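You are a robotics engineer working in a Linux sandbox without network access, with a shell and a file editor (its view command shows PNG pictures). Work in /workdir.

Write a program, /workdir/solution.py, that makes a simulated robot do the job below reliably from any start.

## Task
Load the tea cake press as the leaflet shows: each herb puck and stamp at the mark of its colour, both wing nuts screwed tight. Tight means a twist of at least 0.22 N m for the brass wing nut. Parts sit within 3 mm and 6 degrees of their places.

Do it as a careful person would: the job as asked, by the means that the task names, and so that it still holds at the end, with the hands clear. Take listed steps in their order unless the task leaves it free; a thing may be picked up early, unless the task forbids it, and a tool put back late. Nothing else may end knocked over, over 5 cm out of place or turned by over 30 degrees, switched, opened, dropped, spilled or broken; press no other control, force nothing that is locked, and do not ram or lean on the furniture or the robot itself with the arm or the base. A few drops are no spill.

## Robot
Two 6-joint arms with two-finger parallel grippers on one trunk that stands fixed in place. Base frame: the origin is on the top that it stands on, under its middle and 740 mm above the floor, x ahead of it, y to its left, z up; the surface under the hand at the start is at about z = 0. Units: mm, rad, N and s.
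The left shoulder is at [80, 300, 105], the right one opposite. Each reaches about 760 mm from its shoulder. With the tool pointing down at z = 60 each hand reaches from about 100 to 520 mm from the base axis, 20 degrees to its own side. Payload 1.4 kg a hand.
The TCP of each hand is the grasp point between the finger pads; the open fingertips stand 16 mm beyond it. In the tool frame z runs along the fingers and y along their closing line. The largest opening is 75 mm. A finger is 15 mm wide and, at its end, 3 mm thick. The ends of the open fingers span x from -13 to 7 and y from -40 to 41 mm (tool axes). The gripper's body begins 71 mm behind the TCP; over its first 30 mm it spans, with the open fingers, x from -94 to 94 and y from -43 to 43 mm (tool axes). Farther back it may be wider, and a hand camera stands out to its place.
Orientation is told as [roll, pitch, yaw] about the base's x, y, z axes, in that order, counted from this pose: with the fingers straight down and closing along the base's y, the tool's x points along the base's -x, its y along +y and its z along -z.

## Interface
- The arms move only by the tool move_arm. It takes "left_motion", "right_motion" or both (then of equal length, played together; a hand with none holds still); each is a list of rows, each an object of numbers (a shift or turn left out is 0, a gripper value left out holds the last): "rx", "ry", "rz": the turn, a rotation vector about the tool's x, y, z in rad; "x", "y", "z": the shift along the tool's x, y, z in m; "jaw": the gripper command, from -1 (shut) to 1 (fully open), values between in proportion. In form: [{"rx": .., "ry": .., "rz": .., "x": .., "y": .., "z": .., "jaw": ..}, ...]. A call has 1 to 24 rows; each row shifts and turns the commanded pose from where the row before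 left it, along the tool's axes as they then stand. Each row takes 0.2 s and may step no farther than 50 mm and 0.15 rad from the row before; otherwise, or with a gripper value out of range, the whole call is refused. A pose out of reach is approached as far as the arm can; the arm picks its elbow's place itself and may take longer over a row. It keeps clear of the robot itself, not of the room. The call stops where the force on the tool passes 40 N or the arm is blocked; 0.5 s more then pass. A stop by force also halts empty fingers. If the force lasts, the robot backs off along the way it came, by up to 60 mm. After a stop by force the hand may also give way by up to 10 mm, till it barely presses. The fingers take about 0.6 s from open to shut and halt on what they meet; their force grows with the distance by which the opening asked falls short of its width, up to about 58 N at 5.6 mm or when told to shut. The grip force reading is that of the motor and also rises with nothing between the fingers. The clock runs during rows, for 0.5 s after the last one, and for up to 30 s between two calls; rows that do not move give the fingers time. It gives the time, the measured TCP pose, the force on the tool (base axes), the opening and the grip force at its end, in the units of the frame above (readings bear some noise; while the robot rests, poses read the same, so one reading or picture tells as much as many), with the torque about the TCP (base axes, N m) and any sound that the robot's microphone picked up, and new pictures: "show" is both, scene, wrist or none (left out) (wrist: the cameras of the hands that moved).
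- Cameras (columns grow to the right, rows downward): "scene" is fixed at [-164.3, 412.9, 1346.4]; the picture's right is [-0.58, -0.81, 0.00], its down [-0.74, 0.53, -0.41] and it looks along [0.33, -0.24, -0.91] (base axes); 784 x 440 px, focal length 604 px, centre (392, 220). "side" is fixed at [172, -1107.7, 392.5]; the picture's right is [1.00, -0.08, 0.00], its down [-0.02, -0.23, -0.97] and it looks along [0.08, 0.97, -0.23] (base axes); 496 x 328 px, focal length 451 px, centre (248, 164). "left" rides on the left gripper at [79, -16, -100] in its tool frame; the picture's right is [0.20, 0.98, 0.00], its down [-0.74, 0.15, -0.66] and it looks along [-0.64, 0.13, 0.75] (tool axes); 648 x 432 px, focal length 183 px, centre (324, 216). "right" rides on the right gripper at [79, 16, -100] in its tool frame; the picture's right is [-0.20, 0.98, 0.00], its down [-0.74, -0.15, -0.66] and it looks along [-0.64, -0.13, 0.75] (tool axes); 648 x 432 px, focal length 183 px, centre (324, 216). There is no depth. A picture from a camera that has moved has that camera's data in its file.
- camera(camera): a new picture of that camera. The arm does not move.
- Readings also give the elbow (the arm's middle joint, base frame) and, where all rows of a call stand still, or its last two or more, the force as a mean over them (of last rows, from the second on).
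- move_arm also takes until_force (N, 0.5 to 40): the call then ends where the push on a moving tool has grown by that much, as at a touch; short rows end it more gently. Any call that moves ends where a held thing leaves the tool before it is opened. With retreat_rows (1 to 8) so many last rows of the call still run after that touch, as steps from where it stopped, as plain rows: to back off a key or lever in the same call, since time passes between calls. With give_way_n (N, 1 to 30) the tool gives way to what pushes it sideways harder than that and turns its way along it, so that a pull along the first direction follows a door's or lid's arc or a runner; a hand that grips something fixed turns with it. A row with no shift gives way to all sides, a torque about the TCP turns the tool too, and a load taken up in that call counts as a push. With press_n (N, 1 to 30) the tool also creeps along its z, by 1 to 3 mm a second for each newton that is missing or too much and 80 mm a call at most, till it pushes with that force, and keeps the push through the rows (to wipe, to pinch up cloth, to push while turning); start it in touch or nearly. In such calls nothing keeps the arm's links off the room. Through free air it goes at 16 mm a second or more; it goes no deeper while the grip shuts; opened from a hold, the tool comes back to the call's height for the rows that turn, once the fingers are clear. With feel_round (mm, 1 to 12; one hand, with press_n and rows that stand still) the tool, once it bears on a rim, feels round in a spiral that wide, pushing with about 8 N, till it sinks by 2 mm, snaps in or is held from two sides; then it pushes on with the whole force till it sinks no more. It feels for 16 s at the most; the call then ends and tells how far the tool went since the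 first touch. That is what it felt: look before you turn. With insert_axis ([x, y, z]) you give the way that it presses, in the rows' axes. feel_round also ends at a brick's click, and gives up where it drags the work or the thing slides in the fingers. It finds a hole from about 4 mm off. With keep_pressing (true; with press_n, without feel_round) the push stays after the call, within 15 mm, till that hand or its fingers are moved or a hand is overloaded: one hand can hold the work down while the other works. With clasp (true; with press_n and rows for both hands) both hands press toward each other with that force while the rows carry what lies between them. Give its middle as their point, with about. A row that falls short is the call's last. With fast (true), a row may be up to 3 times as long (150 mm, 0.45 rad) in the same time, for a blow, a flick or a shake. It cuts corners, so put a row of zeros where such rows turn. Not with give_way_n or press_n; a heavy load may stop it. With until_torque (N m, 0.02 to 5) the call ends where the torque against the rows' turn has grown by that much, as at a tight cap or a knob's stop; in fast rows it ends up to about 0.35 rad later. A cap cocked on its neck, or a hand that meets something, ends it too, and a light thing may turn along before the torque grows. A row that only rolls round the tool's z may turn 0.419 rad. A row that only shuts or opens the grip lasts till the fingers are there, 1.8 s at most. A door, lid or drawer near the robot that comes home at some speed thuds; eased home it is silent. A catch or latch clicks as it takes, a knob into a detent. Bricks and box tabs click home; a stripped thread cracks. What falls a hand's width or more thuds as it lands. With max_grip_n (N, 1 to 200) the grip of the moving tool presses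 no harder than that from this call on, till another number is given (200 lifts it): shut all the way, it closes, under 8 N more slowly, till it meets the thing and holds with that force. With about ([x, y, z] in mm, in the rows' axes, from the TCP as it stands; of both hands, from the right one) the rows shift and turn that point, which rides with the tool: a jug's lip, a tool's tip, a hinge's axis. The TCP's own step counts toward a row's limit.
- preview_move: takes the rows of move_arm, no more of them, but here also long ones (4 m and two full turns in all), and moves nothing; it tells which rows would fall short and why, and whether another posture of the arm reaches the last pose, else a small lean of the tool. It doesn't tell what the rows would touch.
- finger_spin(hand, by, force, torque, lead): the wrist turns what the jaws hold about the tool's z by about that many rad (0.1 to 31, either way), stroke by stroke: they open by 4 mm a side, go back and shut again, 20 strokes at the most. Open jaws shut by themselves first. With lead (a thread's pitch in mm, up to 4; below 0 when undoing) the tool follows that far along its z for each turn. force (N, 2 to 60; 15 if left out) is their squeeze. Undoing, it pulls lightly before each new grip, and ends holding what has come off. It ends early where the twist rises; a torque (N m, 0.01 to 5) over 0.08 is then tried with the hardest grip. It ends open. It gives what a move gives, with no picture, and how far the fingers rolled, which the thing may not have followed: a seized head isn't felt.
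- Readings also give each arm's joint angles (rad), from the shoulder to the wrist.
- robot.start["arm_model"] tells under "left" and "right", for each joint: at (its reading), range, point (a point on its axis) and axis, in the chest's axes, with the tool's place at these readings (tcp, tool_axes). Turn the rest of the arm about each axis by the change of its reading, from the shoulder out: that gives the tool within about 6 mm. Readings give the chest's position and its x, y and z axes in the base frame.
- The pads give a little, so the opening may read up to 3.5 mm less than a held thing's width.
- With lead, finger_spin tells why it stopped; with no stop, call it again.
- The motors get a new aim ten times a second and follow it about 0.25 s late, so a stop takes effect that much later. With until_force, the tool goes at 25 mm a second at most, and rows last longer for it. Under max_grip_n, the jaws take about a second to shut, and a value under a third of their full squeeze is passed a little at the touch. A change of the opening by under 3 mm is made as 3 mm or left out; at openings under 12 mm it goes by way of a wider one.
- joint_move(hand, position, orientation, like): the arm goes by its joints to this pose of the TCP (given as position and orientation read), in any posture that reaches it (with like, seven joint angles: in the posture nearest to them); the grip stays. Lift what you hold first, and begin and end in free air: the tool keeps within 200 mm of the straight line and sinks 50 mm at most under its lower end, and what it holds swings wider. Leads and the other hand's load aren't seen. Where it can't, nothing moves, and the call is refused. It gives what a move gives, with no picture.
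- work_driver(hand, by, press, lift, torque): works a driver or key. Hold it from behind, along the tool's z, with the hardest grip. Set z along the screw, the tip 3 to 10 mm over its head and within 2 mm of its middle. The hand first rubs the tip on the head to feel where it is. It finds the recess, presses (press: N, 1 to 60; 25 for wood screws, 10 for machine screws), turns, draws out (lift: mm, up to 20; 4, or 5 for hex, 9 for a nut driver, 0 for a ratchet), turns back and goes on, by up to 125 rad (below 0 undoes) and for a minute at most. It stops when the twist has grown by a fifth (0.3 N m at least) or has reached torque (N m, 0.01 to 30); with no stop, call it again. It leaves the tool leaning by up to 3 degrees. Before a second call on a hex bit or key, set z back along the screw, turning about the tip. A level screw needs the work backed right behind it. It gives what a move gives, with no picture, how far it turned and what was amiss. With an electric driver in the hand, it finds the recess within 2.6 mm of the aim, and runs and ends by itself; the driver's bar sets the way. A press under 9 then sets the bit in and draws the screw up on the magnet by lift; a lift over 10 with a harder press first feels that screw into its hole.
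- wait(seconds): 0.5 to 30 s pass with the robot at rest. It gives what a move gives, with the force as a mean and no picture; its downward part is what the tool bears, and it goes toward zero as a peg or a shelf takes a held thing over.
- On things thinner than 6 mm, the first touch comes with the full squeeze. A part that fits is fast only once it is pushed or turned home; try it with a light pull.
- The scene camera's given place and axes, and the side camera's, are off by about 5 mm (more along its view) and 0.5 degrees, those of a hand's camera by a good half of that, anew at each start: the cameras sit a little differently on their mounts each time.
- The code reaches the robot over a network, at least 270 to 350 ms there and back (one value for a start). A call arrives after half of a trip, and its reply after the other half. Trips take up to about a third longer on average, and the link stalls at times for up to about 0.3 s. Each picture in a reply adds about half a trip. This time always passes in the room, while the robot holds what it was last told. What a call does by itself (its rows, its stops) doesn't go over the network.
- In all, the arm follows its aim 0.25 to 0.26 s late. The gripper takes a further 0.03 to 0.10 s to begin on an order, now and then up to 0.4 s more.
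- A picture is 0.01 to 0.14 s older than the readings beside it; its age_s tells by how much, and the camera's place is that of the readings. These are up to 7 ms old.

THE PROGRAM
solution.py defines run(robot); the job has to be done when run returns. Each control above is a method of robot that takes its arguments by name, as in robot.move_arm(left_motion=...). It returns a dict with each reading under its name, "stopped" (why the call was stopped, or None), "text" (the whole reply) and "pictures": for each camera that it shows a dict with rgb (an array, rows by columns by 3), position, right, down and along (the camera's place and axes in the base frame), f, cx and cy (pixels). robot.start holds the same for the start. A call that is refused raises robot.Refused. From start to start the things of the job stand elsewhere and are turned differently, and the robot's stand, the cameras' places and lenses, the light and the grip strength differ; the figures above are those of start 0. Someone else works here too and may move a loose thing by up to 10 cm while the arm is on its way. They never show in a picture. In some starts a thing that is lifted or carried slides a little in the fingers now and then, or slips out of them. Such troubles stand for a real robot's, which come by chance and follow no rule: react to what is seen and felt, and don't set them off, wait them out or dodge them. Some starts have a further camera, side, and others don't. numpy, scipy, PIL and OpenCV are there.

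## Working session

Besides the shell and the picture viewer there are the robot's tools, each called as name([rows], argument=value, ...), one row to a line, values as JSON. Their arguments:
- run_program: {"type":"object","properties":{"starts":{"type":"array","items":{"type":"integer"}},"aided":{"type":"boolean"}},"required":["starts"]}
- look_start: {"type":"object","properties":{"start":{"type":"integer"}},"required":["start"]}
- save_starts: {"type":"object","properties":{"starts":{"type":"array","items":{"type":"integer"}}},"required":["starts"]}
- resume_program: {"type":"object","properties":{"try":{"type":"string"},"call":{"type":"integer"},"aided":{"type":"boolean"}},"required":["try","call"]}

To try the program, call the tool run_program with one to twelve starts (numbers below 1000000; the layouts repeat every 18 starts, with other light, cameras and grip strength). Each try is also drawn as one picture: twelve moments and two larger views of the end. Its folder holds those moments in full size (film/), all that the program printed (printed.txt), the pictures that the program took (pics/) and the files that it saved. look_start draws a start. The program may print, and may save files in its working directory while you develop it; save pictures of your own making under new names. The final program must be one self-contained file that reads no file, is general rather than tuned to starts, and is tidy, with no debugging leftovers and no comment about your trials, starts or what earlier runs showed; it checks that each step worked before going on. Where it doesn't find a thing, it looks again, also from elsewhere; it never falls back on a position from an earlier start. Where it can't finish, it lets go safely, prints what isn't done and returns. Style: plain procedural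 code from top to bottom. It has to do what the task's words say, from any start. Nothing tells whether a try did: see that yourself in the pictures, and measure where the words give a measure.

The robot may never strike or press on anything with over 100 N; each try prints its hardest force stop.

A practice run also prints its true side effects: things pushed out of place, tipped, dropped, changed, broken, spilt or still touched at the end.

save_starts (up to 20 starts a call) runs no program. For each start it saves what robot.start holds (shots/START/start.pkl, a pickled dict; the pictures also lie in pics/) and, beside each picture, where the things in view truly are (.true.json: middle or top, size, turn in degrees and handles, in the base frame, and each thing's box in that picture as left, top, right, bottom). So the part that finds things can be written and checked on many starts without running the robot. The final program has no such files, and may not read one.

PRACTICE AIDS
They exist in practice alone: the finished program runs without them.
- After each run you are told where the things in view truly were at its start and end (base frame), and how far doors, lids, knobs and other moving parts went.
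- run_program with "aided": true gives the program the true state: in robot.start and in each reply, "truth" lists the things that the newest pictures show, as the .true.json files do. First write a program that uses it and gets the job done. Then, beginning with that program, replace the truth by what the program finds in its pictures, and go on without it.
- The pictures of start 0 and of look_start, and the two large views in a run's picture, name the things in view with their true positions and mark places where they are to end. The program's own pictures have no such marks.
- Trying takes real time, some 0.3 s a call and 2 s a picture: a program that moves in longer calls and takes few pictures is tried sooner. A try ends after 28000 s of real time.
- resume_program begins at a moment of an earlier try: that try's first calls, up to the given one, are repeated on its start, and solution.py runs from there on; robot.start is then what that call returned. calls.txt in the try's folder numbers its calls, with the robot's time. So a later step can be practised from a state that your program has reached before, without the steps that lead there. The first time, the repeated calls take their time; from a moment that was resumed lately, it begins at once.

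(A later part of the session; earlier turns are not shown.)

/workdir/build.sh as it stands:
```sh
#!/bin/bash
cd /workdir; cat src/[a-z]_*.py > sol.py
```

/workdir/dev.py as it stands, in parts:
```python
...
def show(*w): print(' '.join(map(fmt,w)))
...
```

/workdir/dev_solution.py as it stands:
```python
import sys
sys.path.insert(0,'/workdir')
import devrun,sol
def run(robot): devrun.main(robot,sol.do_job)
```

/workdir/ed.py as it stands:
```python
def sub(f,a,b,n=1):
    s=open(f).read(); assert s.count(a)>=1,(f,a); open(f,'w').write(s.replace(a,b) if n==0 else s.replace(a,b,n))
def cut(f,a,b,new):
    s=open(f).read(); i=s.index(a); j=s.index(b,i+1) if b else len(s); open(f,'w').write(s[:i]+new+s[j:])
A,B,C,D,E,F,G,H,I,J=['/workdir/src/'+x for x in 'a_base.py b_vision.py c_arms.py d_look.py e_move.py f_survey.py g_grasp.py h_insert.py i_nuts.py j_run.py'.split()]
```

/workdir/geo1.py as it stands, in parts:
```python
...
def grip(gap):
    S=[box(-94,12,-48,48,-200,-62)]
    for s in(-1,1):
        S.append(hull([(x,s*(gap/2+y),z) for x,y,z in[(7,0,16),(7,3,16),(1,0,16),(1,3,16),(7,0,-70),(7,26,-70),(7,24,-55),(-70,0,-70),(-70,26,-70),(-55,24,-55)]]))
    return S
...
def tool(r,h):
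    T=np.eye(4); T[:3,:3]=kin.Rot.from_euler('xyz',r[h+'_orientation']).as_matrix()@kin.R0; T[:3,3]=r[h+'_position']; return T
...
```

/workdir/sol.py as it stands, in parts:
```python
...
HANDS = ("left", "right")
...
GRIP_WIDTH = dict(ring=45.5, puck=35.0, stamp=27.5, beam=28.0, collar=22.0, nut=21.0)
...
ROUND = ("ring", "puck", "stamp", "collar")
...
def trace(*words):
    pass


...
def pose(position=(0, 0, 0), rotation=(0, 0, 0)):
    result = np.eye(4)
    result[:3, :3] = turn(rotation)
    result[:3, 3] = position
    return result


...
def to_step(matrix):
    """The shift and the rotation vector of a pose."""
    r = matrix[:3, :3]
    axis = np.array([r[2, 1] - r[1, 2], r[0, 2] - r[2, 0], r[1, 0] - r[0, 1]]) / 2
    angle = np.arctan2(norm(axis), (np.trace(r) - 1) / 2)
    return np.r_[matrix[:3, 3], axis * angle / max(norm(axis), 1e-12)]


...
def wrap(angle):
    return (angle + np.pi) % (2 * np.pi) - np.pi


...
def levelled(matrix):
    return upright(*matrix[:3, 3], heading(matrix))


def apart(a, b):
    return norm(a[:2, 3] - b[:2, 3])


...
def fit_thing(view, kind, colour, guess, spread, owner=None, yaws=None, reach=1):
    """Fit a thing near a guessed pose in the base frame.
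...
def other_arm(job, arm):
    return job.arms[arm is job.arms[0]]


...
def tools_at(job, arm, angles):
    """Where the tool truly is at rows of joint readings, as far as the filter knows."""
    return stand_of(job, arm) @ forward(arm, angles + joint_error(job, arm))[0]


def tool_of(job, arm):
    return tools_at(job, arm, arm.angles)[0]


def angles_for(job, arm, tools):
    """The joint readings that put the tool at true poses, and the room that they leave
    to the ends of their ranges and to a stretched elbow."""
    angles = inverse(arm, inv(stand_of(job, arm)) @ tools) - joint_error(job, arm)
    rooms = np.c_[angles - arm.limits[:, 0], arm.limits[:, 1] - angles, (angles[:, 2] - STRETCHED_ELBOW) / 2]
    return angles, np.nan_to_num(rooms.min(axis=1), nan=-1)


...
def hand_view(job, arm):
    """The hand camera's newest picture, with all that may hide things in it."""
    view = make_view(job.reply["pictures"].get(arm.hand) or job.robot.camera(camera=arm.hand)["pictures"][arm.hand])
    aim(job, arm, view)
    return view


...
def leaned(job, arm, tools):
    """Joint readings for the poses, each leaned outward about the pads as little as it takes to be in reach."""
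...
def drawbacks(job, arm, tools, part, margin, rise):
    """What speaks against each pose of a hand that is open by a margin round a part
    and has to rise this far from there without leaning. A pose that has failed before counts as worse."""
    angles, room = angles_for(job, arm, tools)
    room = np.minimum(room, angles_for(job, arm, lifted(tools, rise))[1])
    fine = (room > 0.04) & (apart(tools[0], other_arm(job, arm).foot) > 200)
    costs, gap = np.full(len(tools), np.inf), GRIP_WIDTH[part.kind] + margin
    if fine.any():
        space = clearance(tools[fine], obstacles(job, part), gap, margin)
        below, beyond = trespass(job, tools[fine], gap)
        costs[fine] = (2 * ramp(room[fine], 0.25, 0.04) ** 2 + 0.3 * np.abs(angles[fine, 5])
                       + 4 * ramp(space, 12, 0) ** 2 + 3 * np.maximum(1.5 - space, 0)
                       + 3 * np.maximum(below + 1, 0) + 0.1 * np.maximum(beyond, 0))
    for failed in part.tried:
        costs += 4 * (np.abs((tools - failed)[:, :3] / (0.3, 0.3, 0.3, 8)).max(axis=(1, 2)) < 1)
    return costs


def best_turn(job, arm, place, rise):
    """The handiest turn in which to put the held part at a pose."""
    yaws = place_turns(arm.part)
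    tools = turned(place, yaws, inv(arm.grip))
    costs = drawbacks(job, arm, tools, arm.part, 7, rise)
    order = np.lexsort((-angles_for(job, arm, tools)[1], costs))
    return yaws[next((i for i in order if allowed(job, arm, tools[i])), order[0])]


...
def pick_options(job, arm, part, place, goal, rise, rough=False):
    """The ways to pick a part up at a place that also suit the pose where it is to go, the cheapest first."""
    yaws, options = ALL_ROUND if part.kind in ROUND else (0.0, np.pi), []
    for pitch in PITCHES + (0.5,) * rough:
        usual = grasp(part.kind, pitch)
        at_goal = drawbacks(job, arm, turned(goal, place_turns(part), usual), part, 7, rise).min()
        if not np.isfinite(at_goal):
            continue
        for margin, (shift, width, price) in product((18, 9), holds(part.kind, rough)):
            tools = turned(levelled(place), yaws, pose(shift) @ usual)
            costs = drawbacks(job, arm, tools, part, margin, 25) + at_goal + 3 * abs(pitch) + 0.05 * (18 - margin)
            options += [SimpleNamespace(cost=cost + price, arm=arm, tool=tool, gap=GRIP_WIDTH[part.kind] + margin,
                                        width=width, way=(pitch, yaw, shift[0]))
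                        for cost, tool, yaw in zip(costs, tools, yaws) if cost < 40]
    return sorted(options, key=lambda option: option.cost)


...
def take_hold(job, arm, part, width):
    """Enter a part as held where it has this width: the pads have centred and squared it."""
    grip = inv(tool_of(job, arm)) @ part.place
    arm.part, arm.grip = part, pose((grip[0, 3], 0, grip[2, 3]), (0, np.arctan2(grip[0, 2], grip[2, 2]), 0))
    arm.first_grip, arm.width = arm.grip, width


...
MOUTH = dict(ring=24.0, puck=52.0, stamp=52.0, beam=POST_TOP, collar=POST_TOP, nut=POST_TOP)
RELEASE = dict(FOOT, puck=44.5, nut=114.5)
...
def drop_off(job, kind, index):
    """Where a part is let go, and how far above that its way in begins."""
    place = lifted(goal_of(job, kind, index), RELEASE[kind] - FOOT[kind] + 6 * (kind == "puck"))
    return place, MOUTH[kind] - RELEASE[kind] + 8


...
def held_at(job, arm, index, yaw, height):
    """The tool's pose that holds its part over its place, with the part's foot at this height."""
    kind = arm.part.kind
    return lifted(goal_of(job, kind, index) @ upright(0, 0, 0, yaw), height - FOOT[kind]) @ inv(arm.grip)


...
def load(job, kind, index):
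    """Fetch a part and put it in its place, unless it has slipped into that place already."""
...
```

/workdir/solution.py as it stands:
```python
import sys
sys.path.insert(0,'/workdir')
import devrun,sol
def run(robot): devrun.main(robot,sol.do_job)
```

```bash
cd /workdir && python - <<'E'
from ed import *
sub(G,'''    order = np.lexsort((-angles_for(job, arm, tools)[1], costs))
''','''    nearer = pose(0.06 * (arm.foot - place)[:3, 3]) @ tools
    order = np.lexsort((-angles_for(job, arm, nearer)[1], costs))
''')
sub(G,'''    """The handiest turn in which to put the held part at a pose."""''','''    """The handiest turn in which to put the held part at a pose; if none is in reach, the one that comes closest."""''')
sub(G,'''    fine = (room > 0.04) & (apart(tools[0], other_arm(job, arm).foot) > 200)
    costs, gap = np.full(len(tools), np.inf), GRIP_WIDTH[part.kind] + margin
''','''    fine, costs, gap = room > 0.04, np.full(len(tools), np.inf), GRIP_WIDTH[part.kind] + margin
''')
sub(G,'''    return costs


def best_turn''','''    return costs + 4 * max(202 - apart(tools[:, :, :].mean(axis=0), other_arm(job, arm).foot), 0)


def best_turn''')
sub(G,"apart(tools[:, :, :].mean(axis=0), other_arm","apart(tools[0], other_arm")
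sub(G,'''        if not np.isfinite(at_goal):
''','''        if at_goal > 40:
''')
E
./build.sh; cat > t_r4.py <<'E'
import pickle,sol,sys,re
from sol import *
from dev import *
sol.allowed=lambda *a:True
for run,n in (('033_start135',107),('034_start200',98),('034_start208',110),('039_start308',130),('040_start316',97),('041_start20',137),('041_start39',185)):
    L=pickle.load(open(f'runs/{run}/log.pkl','rb')); by={r['call'][0]:r for r in L}
    p0=max(int(l.split()[0]) for l in open(f'runs/{run}/trace.txt') if ' gripped ' in l and int(l.split()[0])<n)
    for m in (p0+2,n):
        job=pickle.loads(by[m]['job']); arm=[a for a in job.arms if a.part is not None][0]
        kind=arm.part.kind; idx=sum(k[0]==kind for k in job.seated)
        if m!=n: yaw=best_turn(job,arm,*drop_off(job,kind,idx))
        out=[]
        for h in (MOUTH[kind]+14,MOUTH[kind]+4,RELEASE[kind]):
            t=held_at(job,arm,idx,yaw,h); a=leaned(job,arm,t); out.append(np.degrees(norm(to_step(inv(t)@tools_at(job,arm,a)[0])[3:])))
        show(run,m,kind,'yaw',np.degrees(yaw),'lean',np.array(out),'angles',a[0].round(2).tolist(),'pitch',np.arcsin(inv(arm.grip)[2,0]))
E
python t_r4.py
```

```text
033_start135 101 stamp yaw 260.00 lean [4.6 2.3 2.3] angles [1.19, 0.94, 0.63, 1.38, 1.58, -0.01] pitch -0.18
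033_start135 107 stamp yaw 260.00 lean [4.6 4.6 2.3] angles [1.19, 0.96, 0.58, 1.41, 1.57, -0.01] pitch -0.17
034_start200 92 stamp yaw 290.00 lean [4.6 2.9 2.3] angles [1.17, 0.96, 0.61, 1.25, 1.55, -0.03] pitch -0.29
034_start200 98 stamp yaw 290.00 lean [4.6 4.6 2.3] angles [1.17, 0.97, 0.58, 1.26, 1.54, -0.03] pitch -0.29
034_start208 105 stamp yaw 70.00 lean [4.6 4.6 2.3] angles [1.13, 0.97, 0.56, 1.25, 1.56, 0.0] pitch -0.30
034_start208 110 stamp yaw 70.00 lean [0.0 0.0 0.0] angles [1.14, 0.83, 0.83, 1.05, 1.57, 0.0] pitch -0.40
039_start308 124 stamp yaw 290.00 lean [6.2 4.6 2.3] angles [1.16, 1.04, 0.45, 1.33, 1.54, -0.04] pitch -0.29
039_start308 130 stamp yaw 290.00 lean [6.5 4.6 2.3] angles [1.17, 1.03, 0.45, 1.33, 1.54, -0.03] pitch -0.29
040_start316 92 stamp yaw 70.00 lean [4.6 4.6 2.3] angles [1.14, 0.98, 0.57, 1.25, 1.58, 0.01] pitch -0.30
040_start316 97 stamp yaw 70.00 lean [0.0 0.0 0.0] angles [1.14, 0.88, 0.74, 1.11, 1.57, 0.01] pitch -0.38
041_start20 131 stamp yaw 290.00 lean [4.6 2.3 1.7] angles [1.17, 0.97, 0.6, 1.27, 1.55, -0.03] pitch -0.29
041_start20 137 stamp yaw 290.00 lean [4.6 4.6 2.3] angles [1.17, 0.98, 0.55, 1.27, 1.55, -0.03] pitch -0.30
041_start39 180 collar yaw 200.00 lean [0.0 0.0 0.0] angles [1.45, 0.58, 1.19, 1.32, 1.78, -2.01] pitch 0.24
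041_start39 185 collar yaw 200.00 lean [0.0 0.0 0.0] angles [1.45, 0.54, 1.24, 1.29, 1.78, -2.0] pitch 0.25
```

```bash
cd /workdir && awk '$1>=116 && $1<=130' runs/039_start308/trace.txt | grep -v landmark | cut -c1-170; awk '$1>=84 && $1<=97' runs/040_start316/trace.txt | grep -v landmark | cut -c1-170
```

```text
116 > move_arm left 4 {'until_force': 12} [292.8 142.6 77.5] F [-1.0 -0.3 0.1] Mz 0.00 gap 26.20 35.40 
116 held stamp 0.30 0.31 0.32 [-0.1 0.2 -0.0 | -0.1 -0.2 0.0]
116 part ring None 0.58 0.64 0.40 [-0.1 -0.2 -0.1 | -0.1 0.1 -0.2]
116 ERR [-0.2 0.4 -0.1 | -0.2 -0.1 -0.2]
116 inserted 0.46 -0.07 [0.0 0.0 0.0]
117 > move_arm left 1  [292.9 141.7 77.2] F [2.0 0.0 -0.1] Mz -0.04 gap 34.20 0.00 
118 > move_arm left 3  [292.9 142.1 109.0] F [0.3 1.0 -0.4] Mz -0.02 gap 34.20 0.10 
118 sits stamp 0.44 0.54 [0.4 -0.1 -1.3 | -0.2 0.0 0.0]
118 STEP placing stamp 2 253.00
118 plans 2.09
119 > move_arm right 15  [335.7 -224.4 88.8] F [-0.4 -0.6 1.0] Mz 0.04 gap 46.00 0.10 
119 part stamp yellow 0.73 0.96 1.00 [0.8 -0.1 -1.1 | 0.1 -0.8 0.1]
119 part nut None 0.82 1.00 0.81 [0.7 1.3 0.9 | 0.2 -0.8 0.8]
120 > move_arm right 2  [335.2 -221.6 63.0] F [3.0 0.2 1.3] Mz 0.04 gap 46.00 0.10 
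120 part stamp yellow 0.71 0.92 1.00 [0.7 -0.3 -0.4 | -0.8 -0.5 -0.2]
120 part nut None 0.83 1.00 0.92 [0.2 -0.3 -0.3 | -0.5 -0.4 -0.2]
121 > move_arm right 2  [336.5 -221.4 42.5] F [1.3 0.6 0.4] Mz -0.03 gap 46.00 0.10 
122 > move_arm right 1 {'max_grip_n': 40} [336.6 -221.4 42.2] F [0.3 -0.5 -0.1] Mz 0.00 gap 25.80 34.70 
122 gripped stamp 25.80 [-0.6 -0.0 0.0 | 0.1 0.0 0.1]
123 > move_arm right 2  [334.7 -222.4 60.2] F [-2.2 -0.2 -2.5] Mz -0.03 gap 25.80 34.20 
124 > move_arm left 18  [183.2 472.7 171.9] F [-1.0 -0.6 -1.7] Mz 0.01 gap 34.20 0.00 
125 > move_arm right 24  [282.8 160.5 175.1] F [-3.6 -5.4 -4.3] Mz -0.03 gap 25.80 34.60 
126 > move_arm right 5  [263.3 181.0 107.1] F [-0.2 -3.0 -2.1] Mz -0.01 gap 25.80 33.80 
126 held stamp 0.54 0.79 0.64 [0.3 -0.2 -0.2 | -0.0 0.3 0.0]
126 part ring None 0.65 0.69 0.37 [0.7 0.2 0.1 | 0.6 -0.6 0.8]
126 ERR [-4.6 -3.8 27.4 | -8.4 -2.6 -0.2]
127 > move_arm right 2  [260.6 185.0 94.6] F [-1.1 -1.6 -1.7] Mz -0.02 gap 25.80 34.70 
127 held stamp 0.52 0.79 0.57 [0.8 -0.1 -0.4 | -0.1 0.0 -0.0]
127 ERR [0.5 -4.6 14.2 | -8.7 -3.6 -0.0]
128 > move_arm right 2  [259.6 185.2 95.6] F [3.9 6.9 0.3] Mz 0.01 gap 25.80 34.30 
128 held stamp 0.56 0.80 0.59 [0.9 -0.2 -0.5 | -0.0 0.1 -0.0]
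128 part ring None 0.59 0.51 0.32 [0.2 -0.1 0.2 | -0.3 -0.5 1.6]
128 ERR [1.6 -3.5 14.5 | -8.0 -3.6 0.0]
129 > move_arm right 2  [259.4 185.5 97.2] F [-0.1 1.6 -1.3] Mz -0.04 gap 25.80 34.00 
129 held stamp 0.56 0.78 0.63 [1.1 -0.2 -0.6 | 0.0 0.0 -0.0]
129 part ring None 0.65 0.59 0.36 [-0.4 0.3 0.1 | 0.3 0.3 1.5]
129 ERR [3.0 -3.9 16.0 | -8.4 -4.0 0.0]
130 > move_arm right 4 {'until_force': 12} [259.0 184.0 81.1] F [1.5 1.7 3.3] Mz 0.01 gap 25.80 34.30 
130 held stamp 0.40 0.79 0.42 [0.2 -0.2 0.3 | -0.0 -0.4 -0.0]
130 slid stamp 0.52 [-0.3 -0.3 -0.6 | -0.0 5.6 -0.0]
130 part ring None 0.55 0.62 0.33 [0.2 -0.4 0.1 | -0.1 -0.0 1.9]
130 ERR [0.1 -0.9 1.4 | -6.5 -3.0 -0.0]
130 inserted 0.95 1.43 [0.0 0.0 0.0]
84 > move_arm left 3  [228.6 177.4 110.5] F [0.2 0.2 -0.3] Mz 0.00 gap 34.90 0.00 
84 sits stamp 0.47 0.55 [0.2 -0.2 -1.3 | 0.2 0.0 -0.0]
84 STEP placing stamp 2 189.40
85 plans 2.16
86 > move_arm right 17  [299.8 -221.6 87.7] F [0.4 0.2 1.3] Mz -0.05 gap 46.00 0.00 
86 part stamp yellow 0.74 0.92 1.00 [2.5 4.9 0.2 | 3.9 -2.5 1.4]
86 part collar None 0.84 1.00 1.00 [2.2 2.2 -1.2 | -0.4 0.6 -0.4]
86 part nut None 0.79 1.00 0.95 [0.5 -0.1 -0.0 | -0.3 0.4 0.0]
87 > move_arm right 2  [301.2 -217.3 65.4] F [-0.2 -0.6 1.5] Mz -0.02 gap 46.00 0.00 
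87 part stamp yellow 0.61 0.89 1.00 [0.6 0.5 0.0 | 0.7 -0.6 -1.4]
87 part collar None 0.81 1.00 1.00 [0.1 0.2 0.1 | 0.0 0.2 0.1]
87 part nut None 0.75 1.00 1.00 [-0.1 0.2 -0.0 | 0.3 0.4 0.2]
88 > move_arm right 2  [303.3 -214.7 43.7] F [1.2 -0.6 1.4] Mz 0.02 gap 46.00 0.20 
89 > move_arm right 1  [303.1 -215.4 42.7] F [-0.9 -0.1 0.2] Mz 0.01 gap 46.00 0.00 
90 > move_arm right 1 {'max_grip_n': 40} [302.9 -215.8 42.3] F [0.6 -0.6 0.1] Mz 0.03 gap 26.00 37.30 
90 gripped stamp 26.00 [0.1 -0.4 0.8 | 0.2 0.2 0.0]
91 > move_arm right 2  [301.5 -216.6 60.7] F [-0.8 0.7 -2.9] Mz 0.01 gap 26.00 37.10 
92 > move_arm left 18  [193.6 465.4 171.0] F [-1.2 -1.7 -1.5] Mz -0.03 gap 34.90 0.00 
93 > move_arm right 22  [276.7 173.2 106.8] F [0.3 1.2 -0.4] Mz 0.00 gap 26.00 37.30 
93 held stamp 0.36 0.36 0.64 [0.2 -0.2 -0.0 | 0.0 0.1 -0.0]
93 slid stamp 0.43 [-2.2 0.1 2.4 | 0.0 2.2 0.0]
93 part ring None 0.70 0.96 0.39 [0.3 0.3 0.1 | 0.5 -0.1 0.1]
93 ERR [0.3 -1.8 24.1 | 7.5 -3.0 0.4]
94 > move_arm right 2  [278.8 178.1 97.6] F [1.1 3.5 0.1] Mz 0.02 gap 26.00 37.20 
94 held stamp 0.41 0.33 0.57 [0.7 0.1 -0.2 | 0.1 -0.1 0.0]
94 slid stamp 0.55 [-0.6 -0.3 -0.2 | 0.1 4.7 0.0]
94 part ring None 0.62 0.67 0.35 [-0.2 -0.0 0.3 | -0.1 0.2 1.2]
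94 ERR [2.6 3.8 14.5 | 8.8 -3.4 0.2]
95 > move_arm right 2  [278.5 179.1 100.7] F [-1.7 -2.6 -1.7] Mz -0.01 gap 26.00 37.20 
95 held stamp 0.46 0.37 0.65 [0.2 0.0 -0.0 | 0.1 -0.2 0.0]
95 slid stamp 0.57 [-0.7 -0.0 -0.2 | 0.2 4.6 0.0]
95 part ring None 0.60 0.66 0.35 [0.3 -0.2 -0.2 | -0.2 -0.2 -0.2]
95 ERR [1.1 4.9 18.3 | 8.9 -2.7 -0.3]
96 > move_arm right 2  [278.3 177.2 96.8] F [1.6 3.8 -0.6] Mz 0.00 gap 26.00 37.50 
96 held stamp 0.37 0.37 0.57 [0.6 0.0 -0.2 | 0.1 -0.4 0.0]
96 slid stamp 0.53 [-0.5 -0.1 -0.3 | 0.2 4.6 0.0]
96 part ring None 0.62 0.65 0.35 [0.1 0.0 0.1 | 0.2 -0.1 0.8]
96 ERR [0.5 2.7 13.6 | 8.7 2.1 0.1]
97 > move_arm right 4 {'until_force': 12} [277.2 177.8 91.6] F [-0.5 -1.9 -1.1] Mz 0.00 gap 26.00 37.50 stopped in row 4 (right hand): the force on the tool changed by as
97 held stamp 0.26 0.32 0.41 [-0.3 -0.1 0.1 | 0.1 0.5 -0.0]
97 slid stamp 0.27 [-0.8 -0.1 0.1 | 0.1 1.4 -0.0]
97 ERR [1.5 2.1 9.1 | 7.2 -1.4 0.3]
97 inserted 2.60 9.12 [0.0 0.0 0.0]
```

```bash
cd /workdir && cat > t_tilt.py <<'E'
import pickle,sol,sys,re,glob
from sol import *
from dev import *
T={}
for run in sorted(glob.glob('runs/039*')+glob.glob('runs/040*')):
    L=pickle.load(open(f'{run}/log.pkl','rb')); by={r['call'][0]:r for r in L}
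    tr=[l.split() for l in open(f'{run}/trace.txt')]
    for i,w in enumerate(tr):
        if w[1]=='gripped' and w[2] in ROUND+('nut','beam') and w[3]!='tilted' and int(w[0])+1 in by:
            job=pickle.loads(by[int(w[0])+1]['job']); arms=[a for a in job.arms if a.part is not None]
            if not arms: continue
            arm=arms[0]; tool=tool_of(job,arm); part=arm.part
            g=inv(tool)@part.rest
            lev=np.arctan2(g[0,2],g[2,2]); bel=np.arctan2(arm.grip[0,2],arm.grip[2,2])
            # the last belief while held
            n=int(w[0])+1; last=bel
            while n in by and 'job' in by[n]:
                j=pickle.loads(by[n]['job']); a=j.arms[HANDS.index(arm.hand)]
                if a.part is None: break
                last=np.arctan2(a.grip[0,2],a.grip[2,2]); n+=1
            T.setdefault(part.kind,[]).append((np.degrees(wrap(bel-lev)),np.degrees(wrap(last-lev))))
for k,v in T.items():
    v=np.array(v); print(k,len(v),'first',np.percentile(v[:,0],[0,10,50,90,100]),'last',np.percentile(v[:,1],[0,10,50,90,100]))
E
python t_tilt.py
```

```text
ring 76 first [-1.35 -0.4  -0.07  0.29  0.73] last [-1.77 -0.47 -0.13  0.17  0.61]
puck 72 first [0.11 0.5  1.66 2.39 2.85] last [0.17 0.68 1.72 2.44 3.06]
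stamp 79 first [-4.66 -3.71 -2.79 -1.22  1.64] last [-4.41 -3.89 -3.1  -0.32  2.34]
beam 26 first [0.49 0.53 0.64 0.73 1.07] last [-0.32  0.29  0.58  0.79  1.22]
collar 60 first [-0.76 -0.45  0.09  0.99  1.31] last [-0.82 -0.37  0.1   0.81  1.14]
nut 80 first [-14.64  -0.98  -0.5    0.14   0.69] last [-14.06  -1.05  -0.49   0.29   0.74]
```

```bash
cd /workdir && cat > t_tilt2.py <<'E'
import pickle,sol,sys,re,glob
from sol import *
from dev import *
from multiprocessing import Pool
def one(run):
    L=pickle.load(open(f'{run}/log.pkl','rb')); by={r['call'][0]:r for r in L}; out=[]
    tr=[l.split() for l in open(f'{run}/trace.txt')]
    lev=None
    for i,w in enumerate(tr):
        n=int(w[0])
        if w[1]=='gripped' and w[2] in ('stamp','puck') and w[3]!='tilted' and n+1 in by:
            job=pickle.loads(by[n+1]['job']); arms=[a for a in job.arms if a.part is not None]; lev=None
            if not arms: continue
            arm=arms[0]; old=arm.grip; p=arm.part; p.place=p.rest; take_hold(job,arm,p,30); lev=arm.grip
        if w[1]=='ERR' and lev is not None and tr[i+1][1]=='>' and 'until_force' in ' '.join(tr[i+1]) and n+1 in by:
            r=dict(by[n]); r['pictures']={k:dict(q,rgb=cv2.imdecode(q['rgb'],1)) for k,q in r['pictures'].items()}
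            job=pickle.loads(by[n+1]['job']); job.reply=r; arm=[a for a in job.arms if a.part is not None][0]; part=arm.part
            if part.kind not in('stamp','puck'): continue
            v=hand_view(job,arm); tool=tool_of(job,arm); res=[]
            for g in (old,lev):
                f=fit_thing(v,part.kind,part.colour,tool@g,(1.0, 0.4, 0.8, 0.008, 0.015, 0.015),part)
                res+= [f.match,*(inv(tool@lev)@f.place)[[0,2],3],np.degrees(to_step(inv(tool@lev)@f.place)[4])]
            out.append((part.kind,res))
    return out
if __name__=='__main__':
    with Pool(2) as p: R=sum(p.map(one,sorted(glob.glob('runs/039*')+glob.glob('runs/040*'))),[])
    for k in('stamp','puck'):
        A=np.array([r for kk,r in R if kk==k]); print(k,len(A),'(match,x,z,tilt) old | levelled')
        print(np.percentile(A,[5,25,50,75,95],axis=0))
E
python t_tilt2.py
```

```text
stamp 78 (match,x,z,tilt) old | levelled
[[ 0.25 -0.8  -0.96 -4.02  0.27 -1.04 -1.53 -2.55]
 [ 0.52 -0.18 -0.44 -3.62  0.54 -0.35 -1.04 -1.86]
 [ 0.6   0.39 -0.15 -3.22  0.61  0.03 -0.54  0.23]
 [ 0.63  0.77  0.22 -2.86  0.67  0.48 -0.2   1.17]
 [ 0.73  1.26  0.64 -0.36  0.74  1.07  0.51  1.52]]
puck 72 (match,x,z,tilt) old | levelled
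[[ 0.42 -0.18 -0.82  0.49  0.41  0.08 -1.15 -0.01]
 [ 0.51  0.06 -0.51  1.03  0.5   0.29 -0.71  0.12]
 [ 0.58  0.28 -0.35  1.72  0.58  0.53 -0.51  0.23]
 [ 0.67  0.52 -0.22  2.05  0.67  0.81 -0.34  0.3 ]
 [ 0.78  1.02 -0.    2.51  0.76  1.15 -0.12  0.42]]
```

```bash
cd /workdir && sed -i 's/^            T.setdefault/            if abs(wrap(bel-lev))>0.09: print(run,w[0],part.kind,np.degrees(wrap(bel-lev)))\n            T.setdefault/' t_tilt.py && python t_tilt.py | head -5
```

```text
runs/040_start317 294 nut -14.638131367136866
ring 76 first [-1.35 -0.4  -0.07  0.29  0.73] last [-1.77 -0.47 -0.13  0.17  0.61]
puck 72 first [0.11 0.5  1.66 2.39 2.85] last [0.17 0.68 1.72 2.44 3.06]
stamp 79 first [-4.66 -3.71 -2.79 -1.22  1.64] last [-4.41 -3.89 -3.1  -0.32  2.34]
beam 26 first [0.49 0.53 0.64 0.73 1.07] last [-0.32  0.29  0.58  0.79  1.22]
```

```bash
cd /workdir && awk '$1>=278 && $1<=306' runs/040_start317/trace.txt | grep -v landmark | cut -c1-170; python t_crop.py 040_start317:290 040_start317:291 040_start317:290:n 040_start317:291:n
```

```text
290 relay [218.0 -60.0 8.0] 5.91
291 > move_arm right 20  [162.9 -248.9 66.1] F [0.0 -0.5 1.7] Mz -0.03 gap 38.80 0.10 
291 part nut None 0.65 1.00 1.00 [0.8 -0.9 0.7 | -1.1 -0.1 0.3]
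292 > move_arm right 2  [161.6 -252.8 45.7] F [0.3 0.0 0.6] Mz 0.00 gap 38.80 0.10 
292 part nut None 0.61 1.00 1.00 [0.2 -0.1 0.4 | -0.5 0.1 -0.3]
293 > move_arm right 1  [163.1 -253.0 31.2] F [-0.4 0.8 -0.1] Mz -0.01 gap 38.80 0.10 
294 > move_arm right 1 {'max_grip_n': 58} [162.6 -253.8 30.9] F [0.1 0.4 0.7] Mz -0.04 gap 3.80 58.10 
294 gripped nut 3.80 [0.8 -0.5 0.8 | -0.1 0.2 -0.1]
295 > move_arm right 2  [165.2 -253.0 49.1] F [-0.6 0.6 -1.5] Mz 0.00 gap 3.80 57.90 
296 > move_arm left 17  [190.4 460.8 173.0] F [0.6 1.1 1.0] Mz -0.01 gap 60.40 0.10 
297 > move_arm right 24  [208.7 -101.1 151.8] F [-0.9 0.7 -1.3] Mz 0.04 gap 3.80 58.50 
298 > move_arm right 7  [218.7 -93.9 43.3] F [-0.3 -0.9 0.3] Mz 0.00 gap 3.80 58.10 
298 held nut 0.79 1.00 0.85 [-0.3 -0.0 0.5 | 0.2 0.6 0.0]
299 > move_arm right 3 {'until_force': 12} [221.3 -89.7 34.4] F [1.0 -1.0 4.9] Mz -0.15 gap 3.80 58.60 stopped in row 3 (right hand): the force on the tool changed by as 
300 > move_arm right 1  [211.4 -91.6 37.0] F [-8.7 -4.8 18.7] Mz -1.12 gap 31.90 0.20 
301 > move_arm right 2  [219.0 -89.7 65.5] F [-0.9 0.0 1.8] Mz -0.02 gap 32.90 0.10 
302 > move_arm right 19  [189.0 -470.0 172.8] F [-2.2 2.1 -2.7] Mz 0.03 gap 32.90 0.00 
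303 > move_arm left 24  [216.7 -63.9 90.6] F [0.1 -1.6 1.3] Mz -0.01 gap 40.50 0.10 
304 > move_arm left 2  [215.8 -64.4 74.1] F [0.7 -1.0 0.4] Mz -0.04 gap 40.50 0.10 
304 part nut None 0.71 1.00 1.00 [0.2 0.6 -0.1 | 0.4 -0.0 -0.3]
305 > move_arm left 2  [216.1 -66.0 56.1] F [-0.3 -0.3 0.7] Mz -0.02 gap 40.50 0.00 
305 part nut None 0.66 1.00 1.00 [0.3 0.3 -0.2 | 0.6 -0.4 0.0]
306 > move_arm left 2  [216.2 -66.2 30.3] F [0.9 -0.9 1.5] Mz -0.02 gap 40.50 0.00 Traceback (most recent call last):
  File "/workdir/t_crop.py", line 12, in <module>
    arm=[a for a in job.arms if a.hand in r['pictures']][0]
        ~~~~~~~~~~~~~~~~~~~~~~~~~~~~~~~~~~~~~~~~~~~~~~~~^^^
IndexError: list index out of range
```

```bash
cd /workdir && python - <<'E'
from ed import *
sub(G,'''    """Enter a part as held where it has this width: the pads have centred and squared it."""
    grip = inv(tool_of(job, arm)) @ part.place
''','''    """Enter a part as held where it has this width: the pads have centred and squared it.
    A round part that seems to lean by only a few degrees is level."""
    level = part.kind in ROUND and part.place[2, 2] > 0.995
    grip = inv(tool_of(job, arm)) @ (levelled(part.place) if level else part.place)
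''')
E
./build.sh; cp dev_solution.py solution.py
```

```text
(no output)
```

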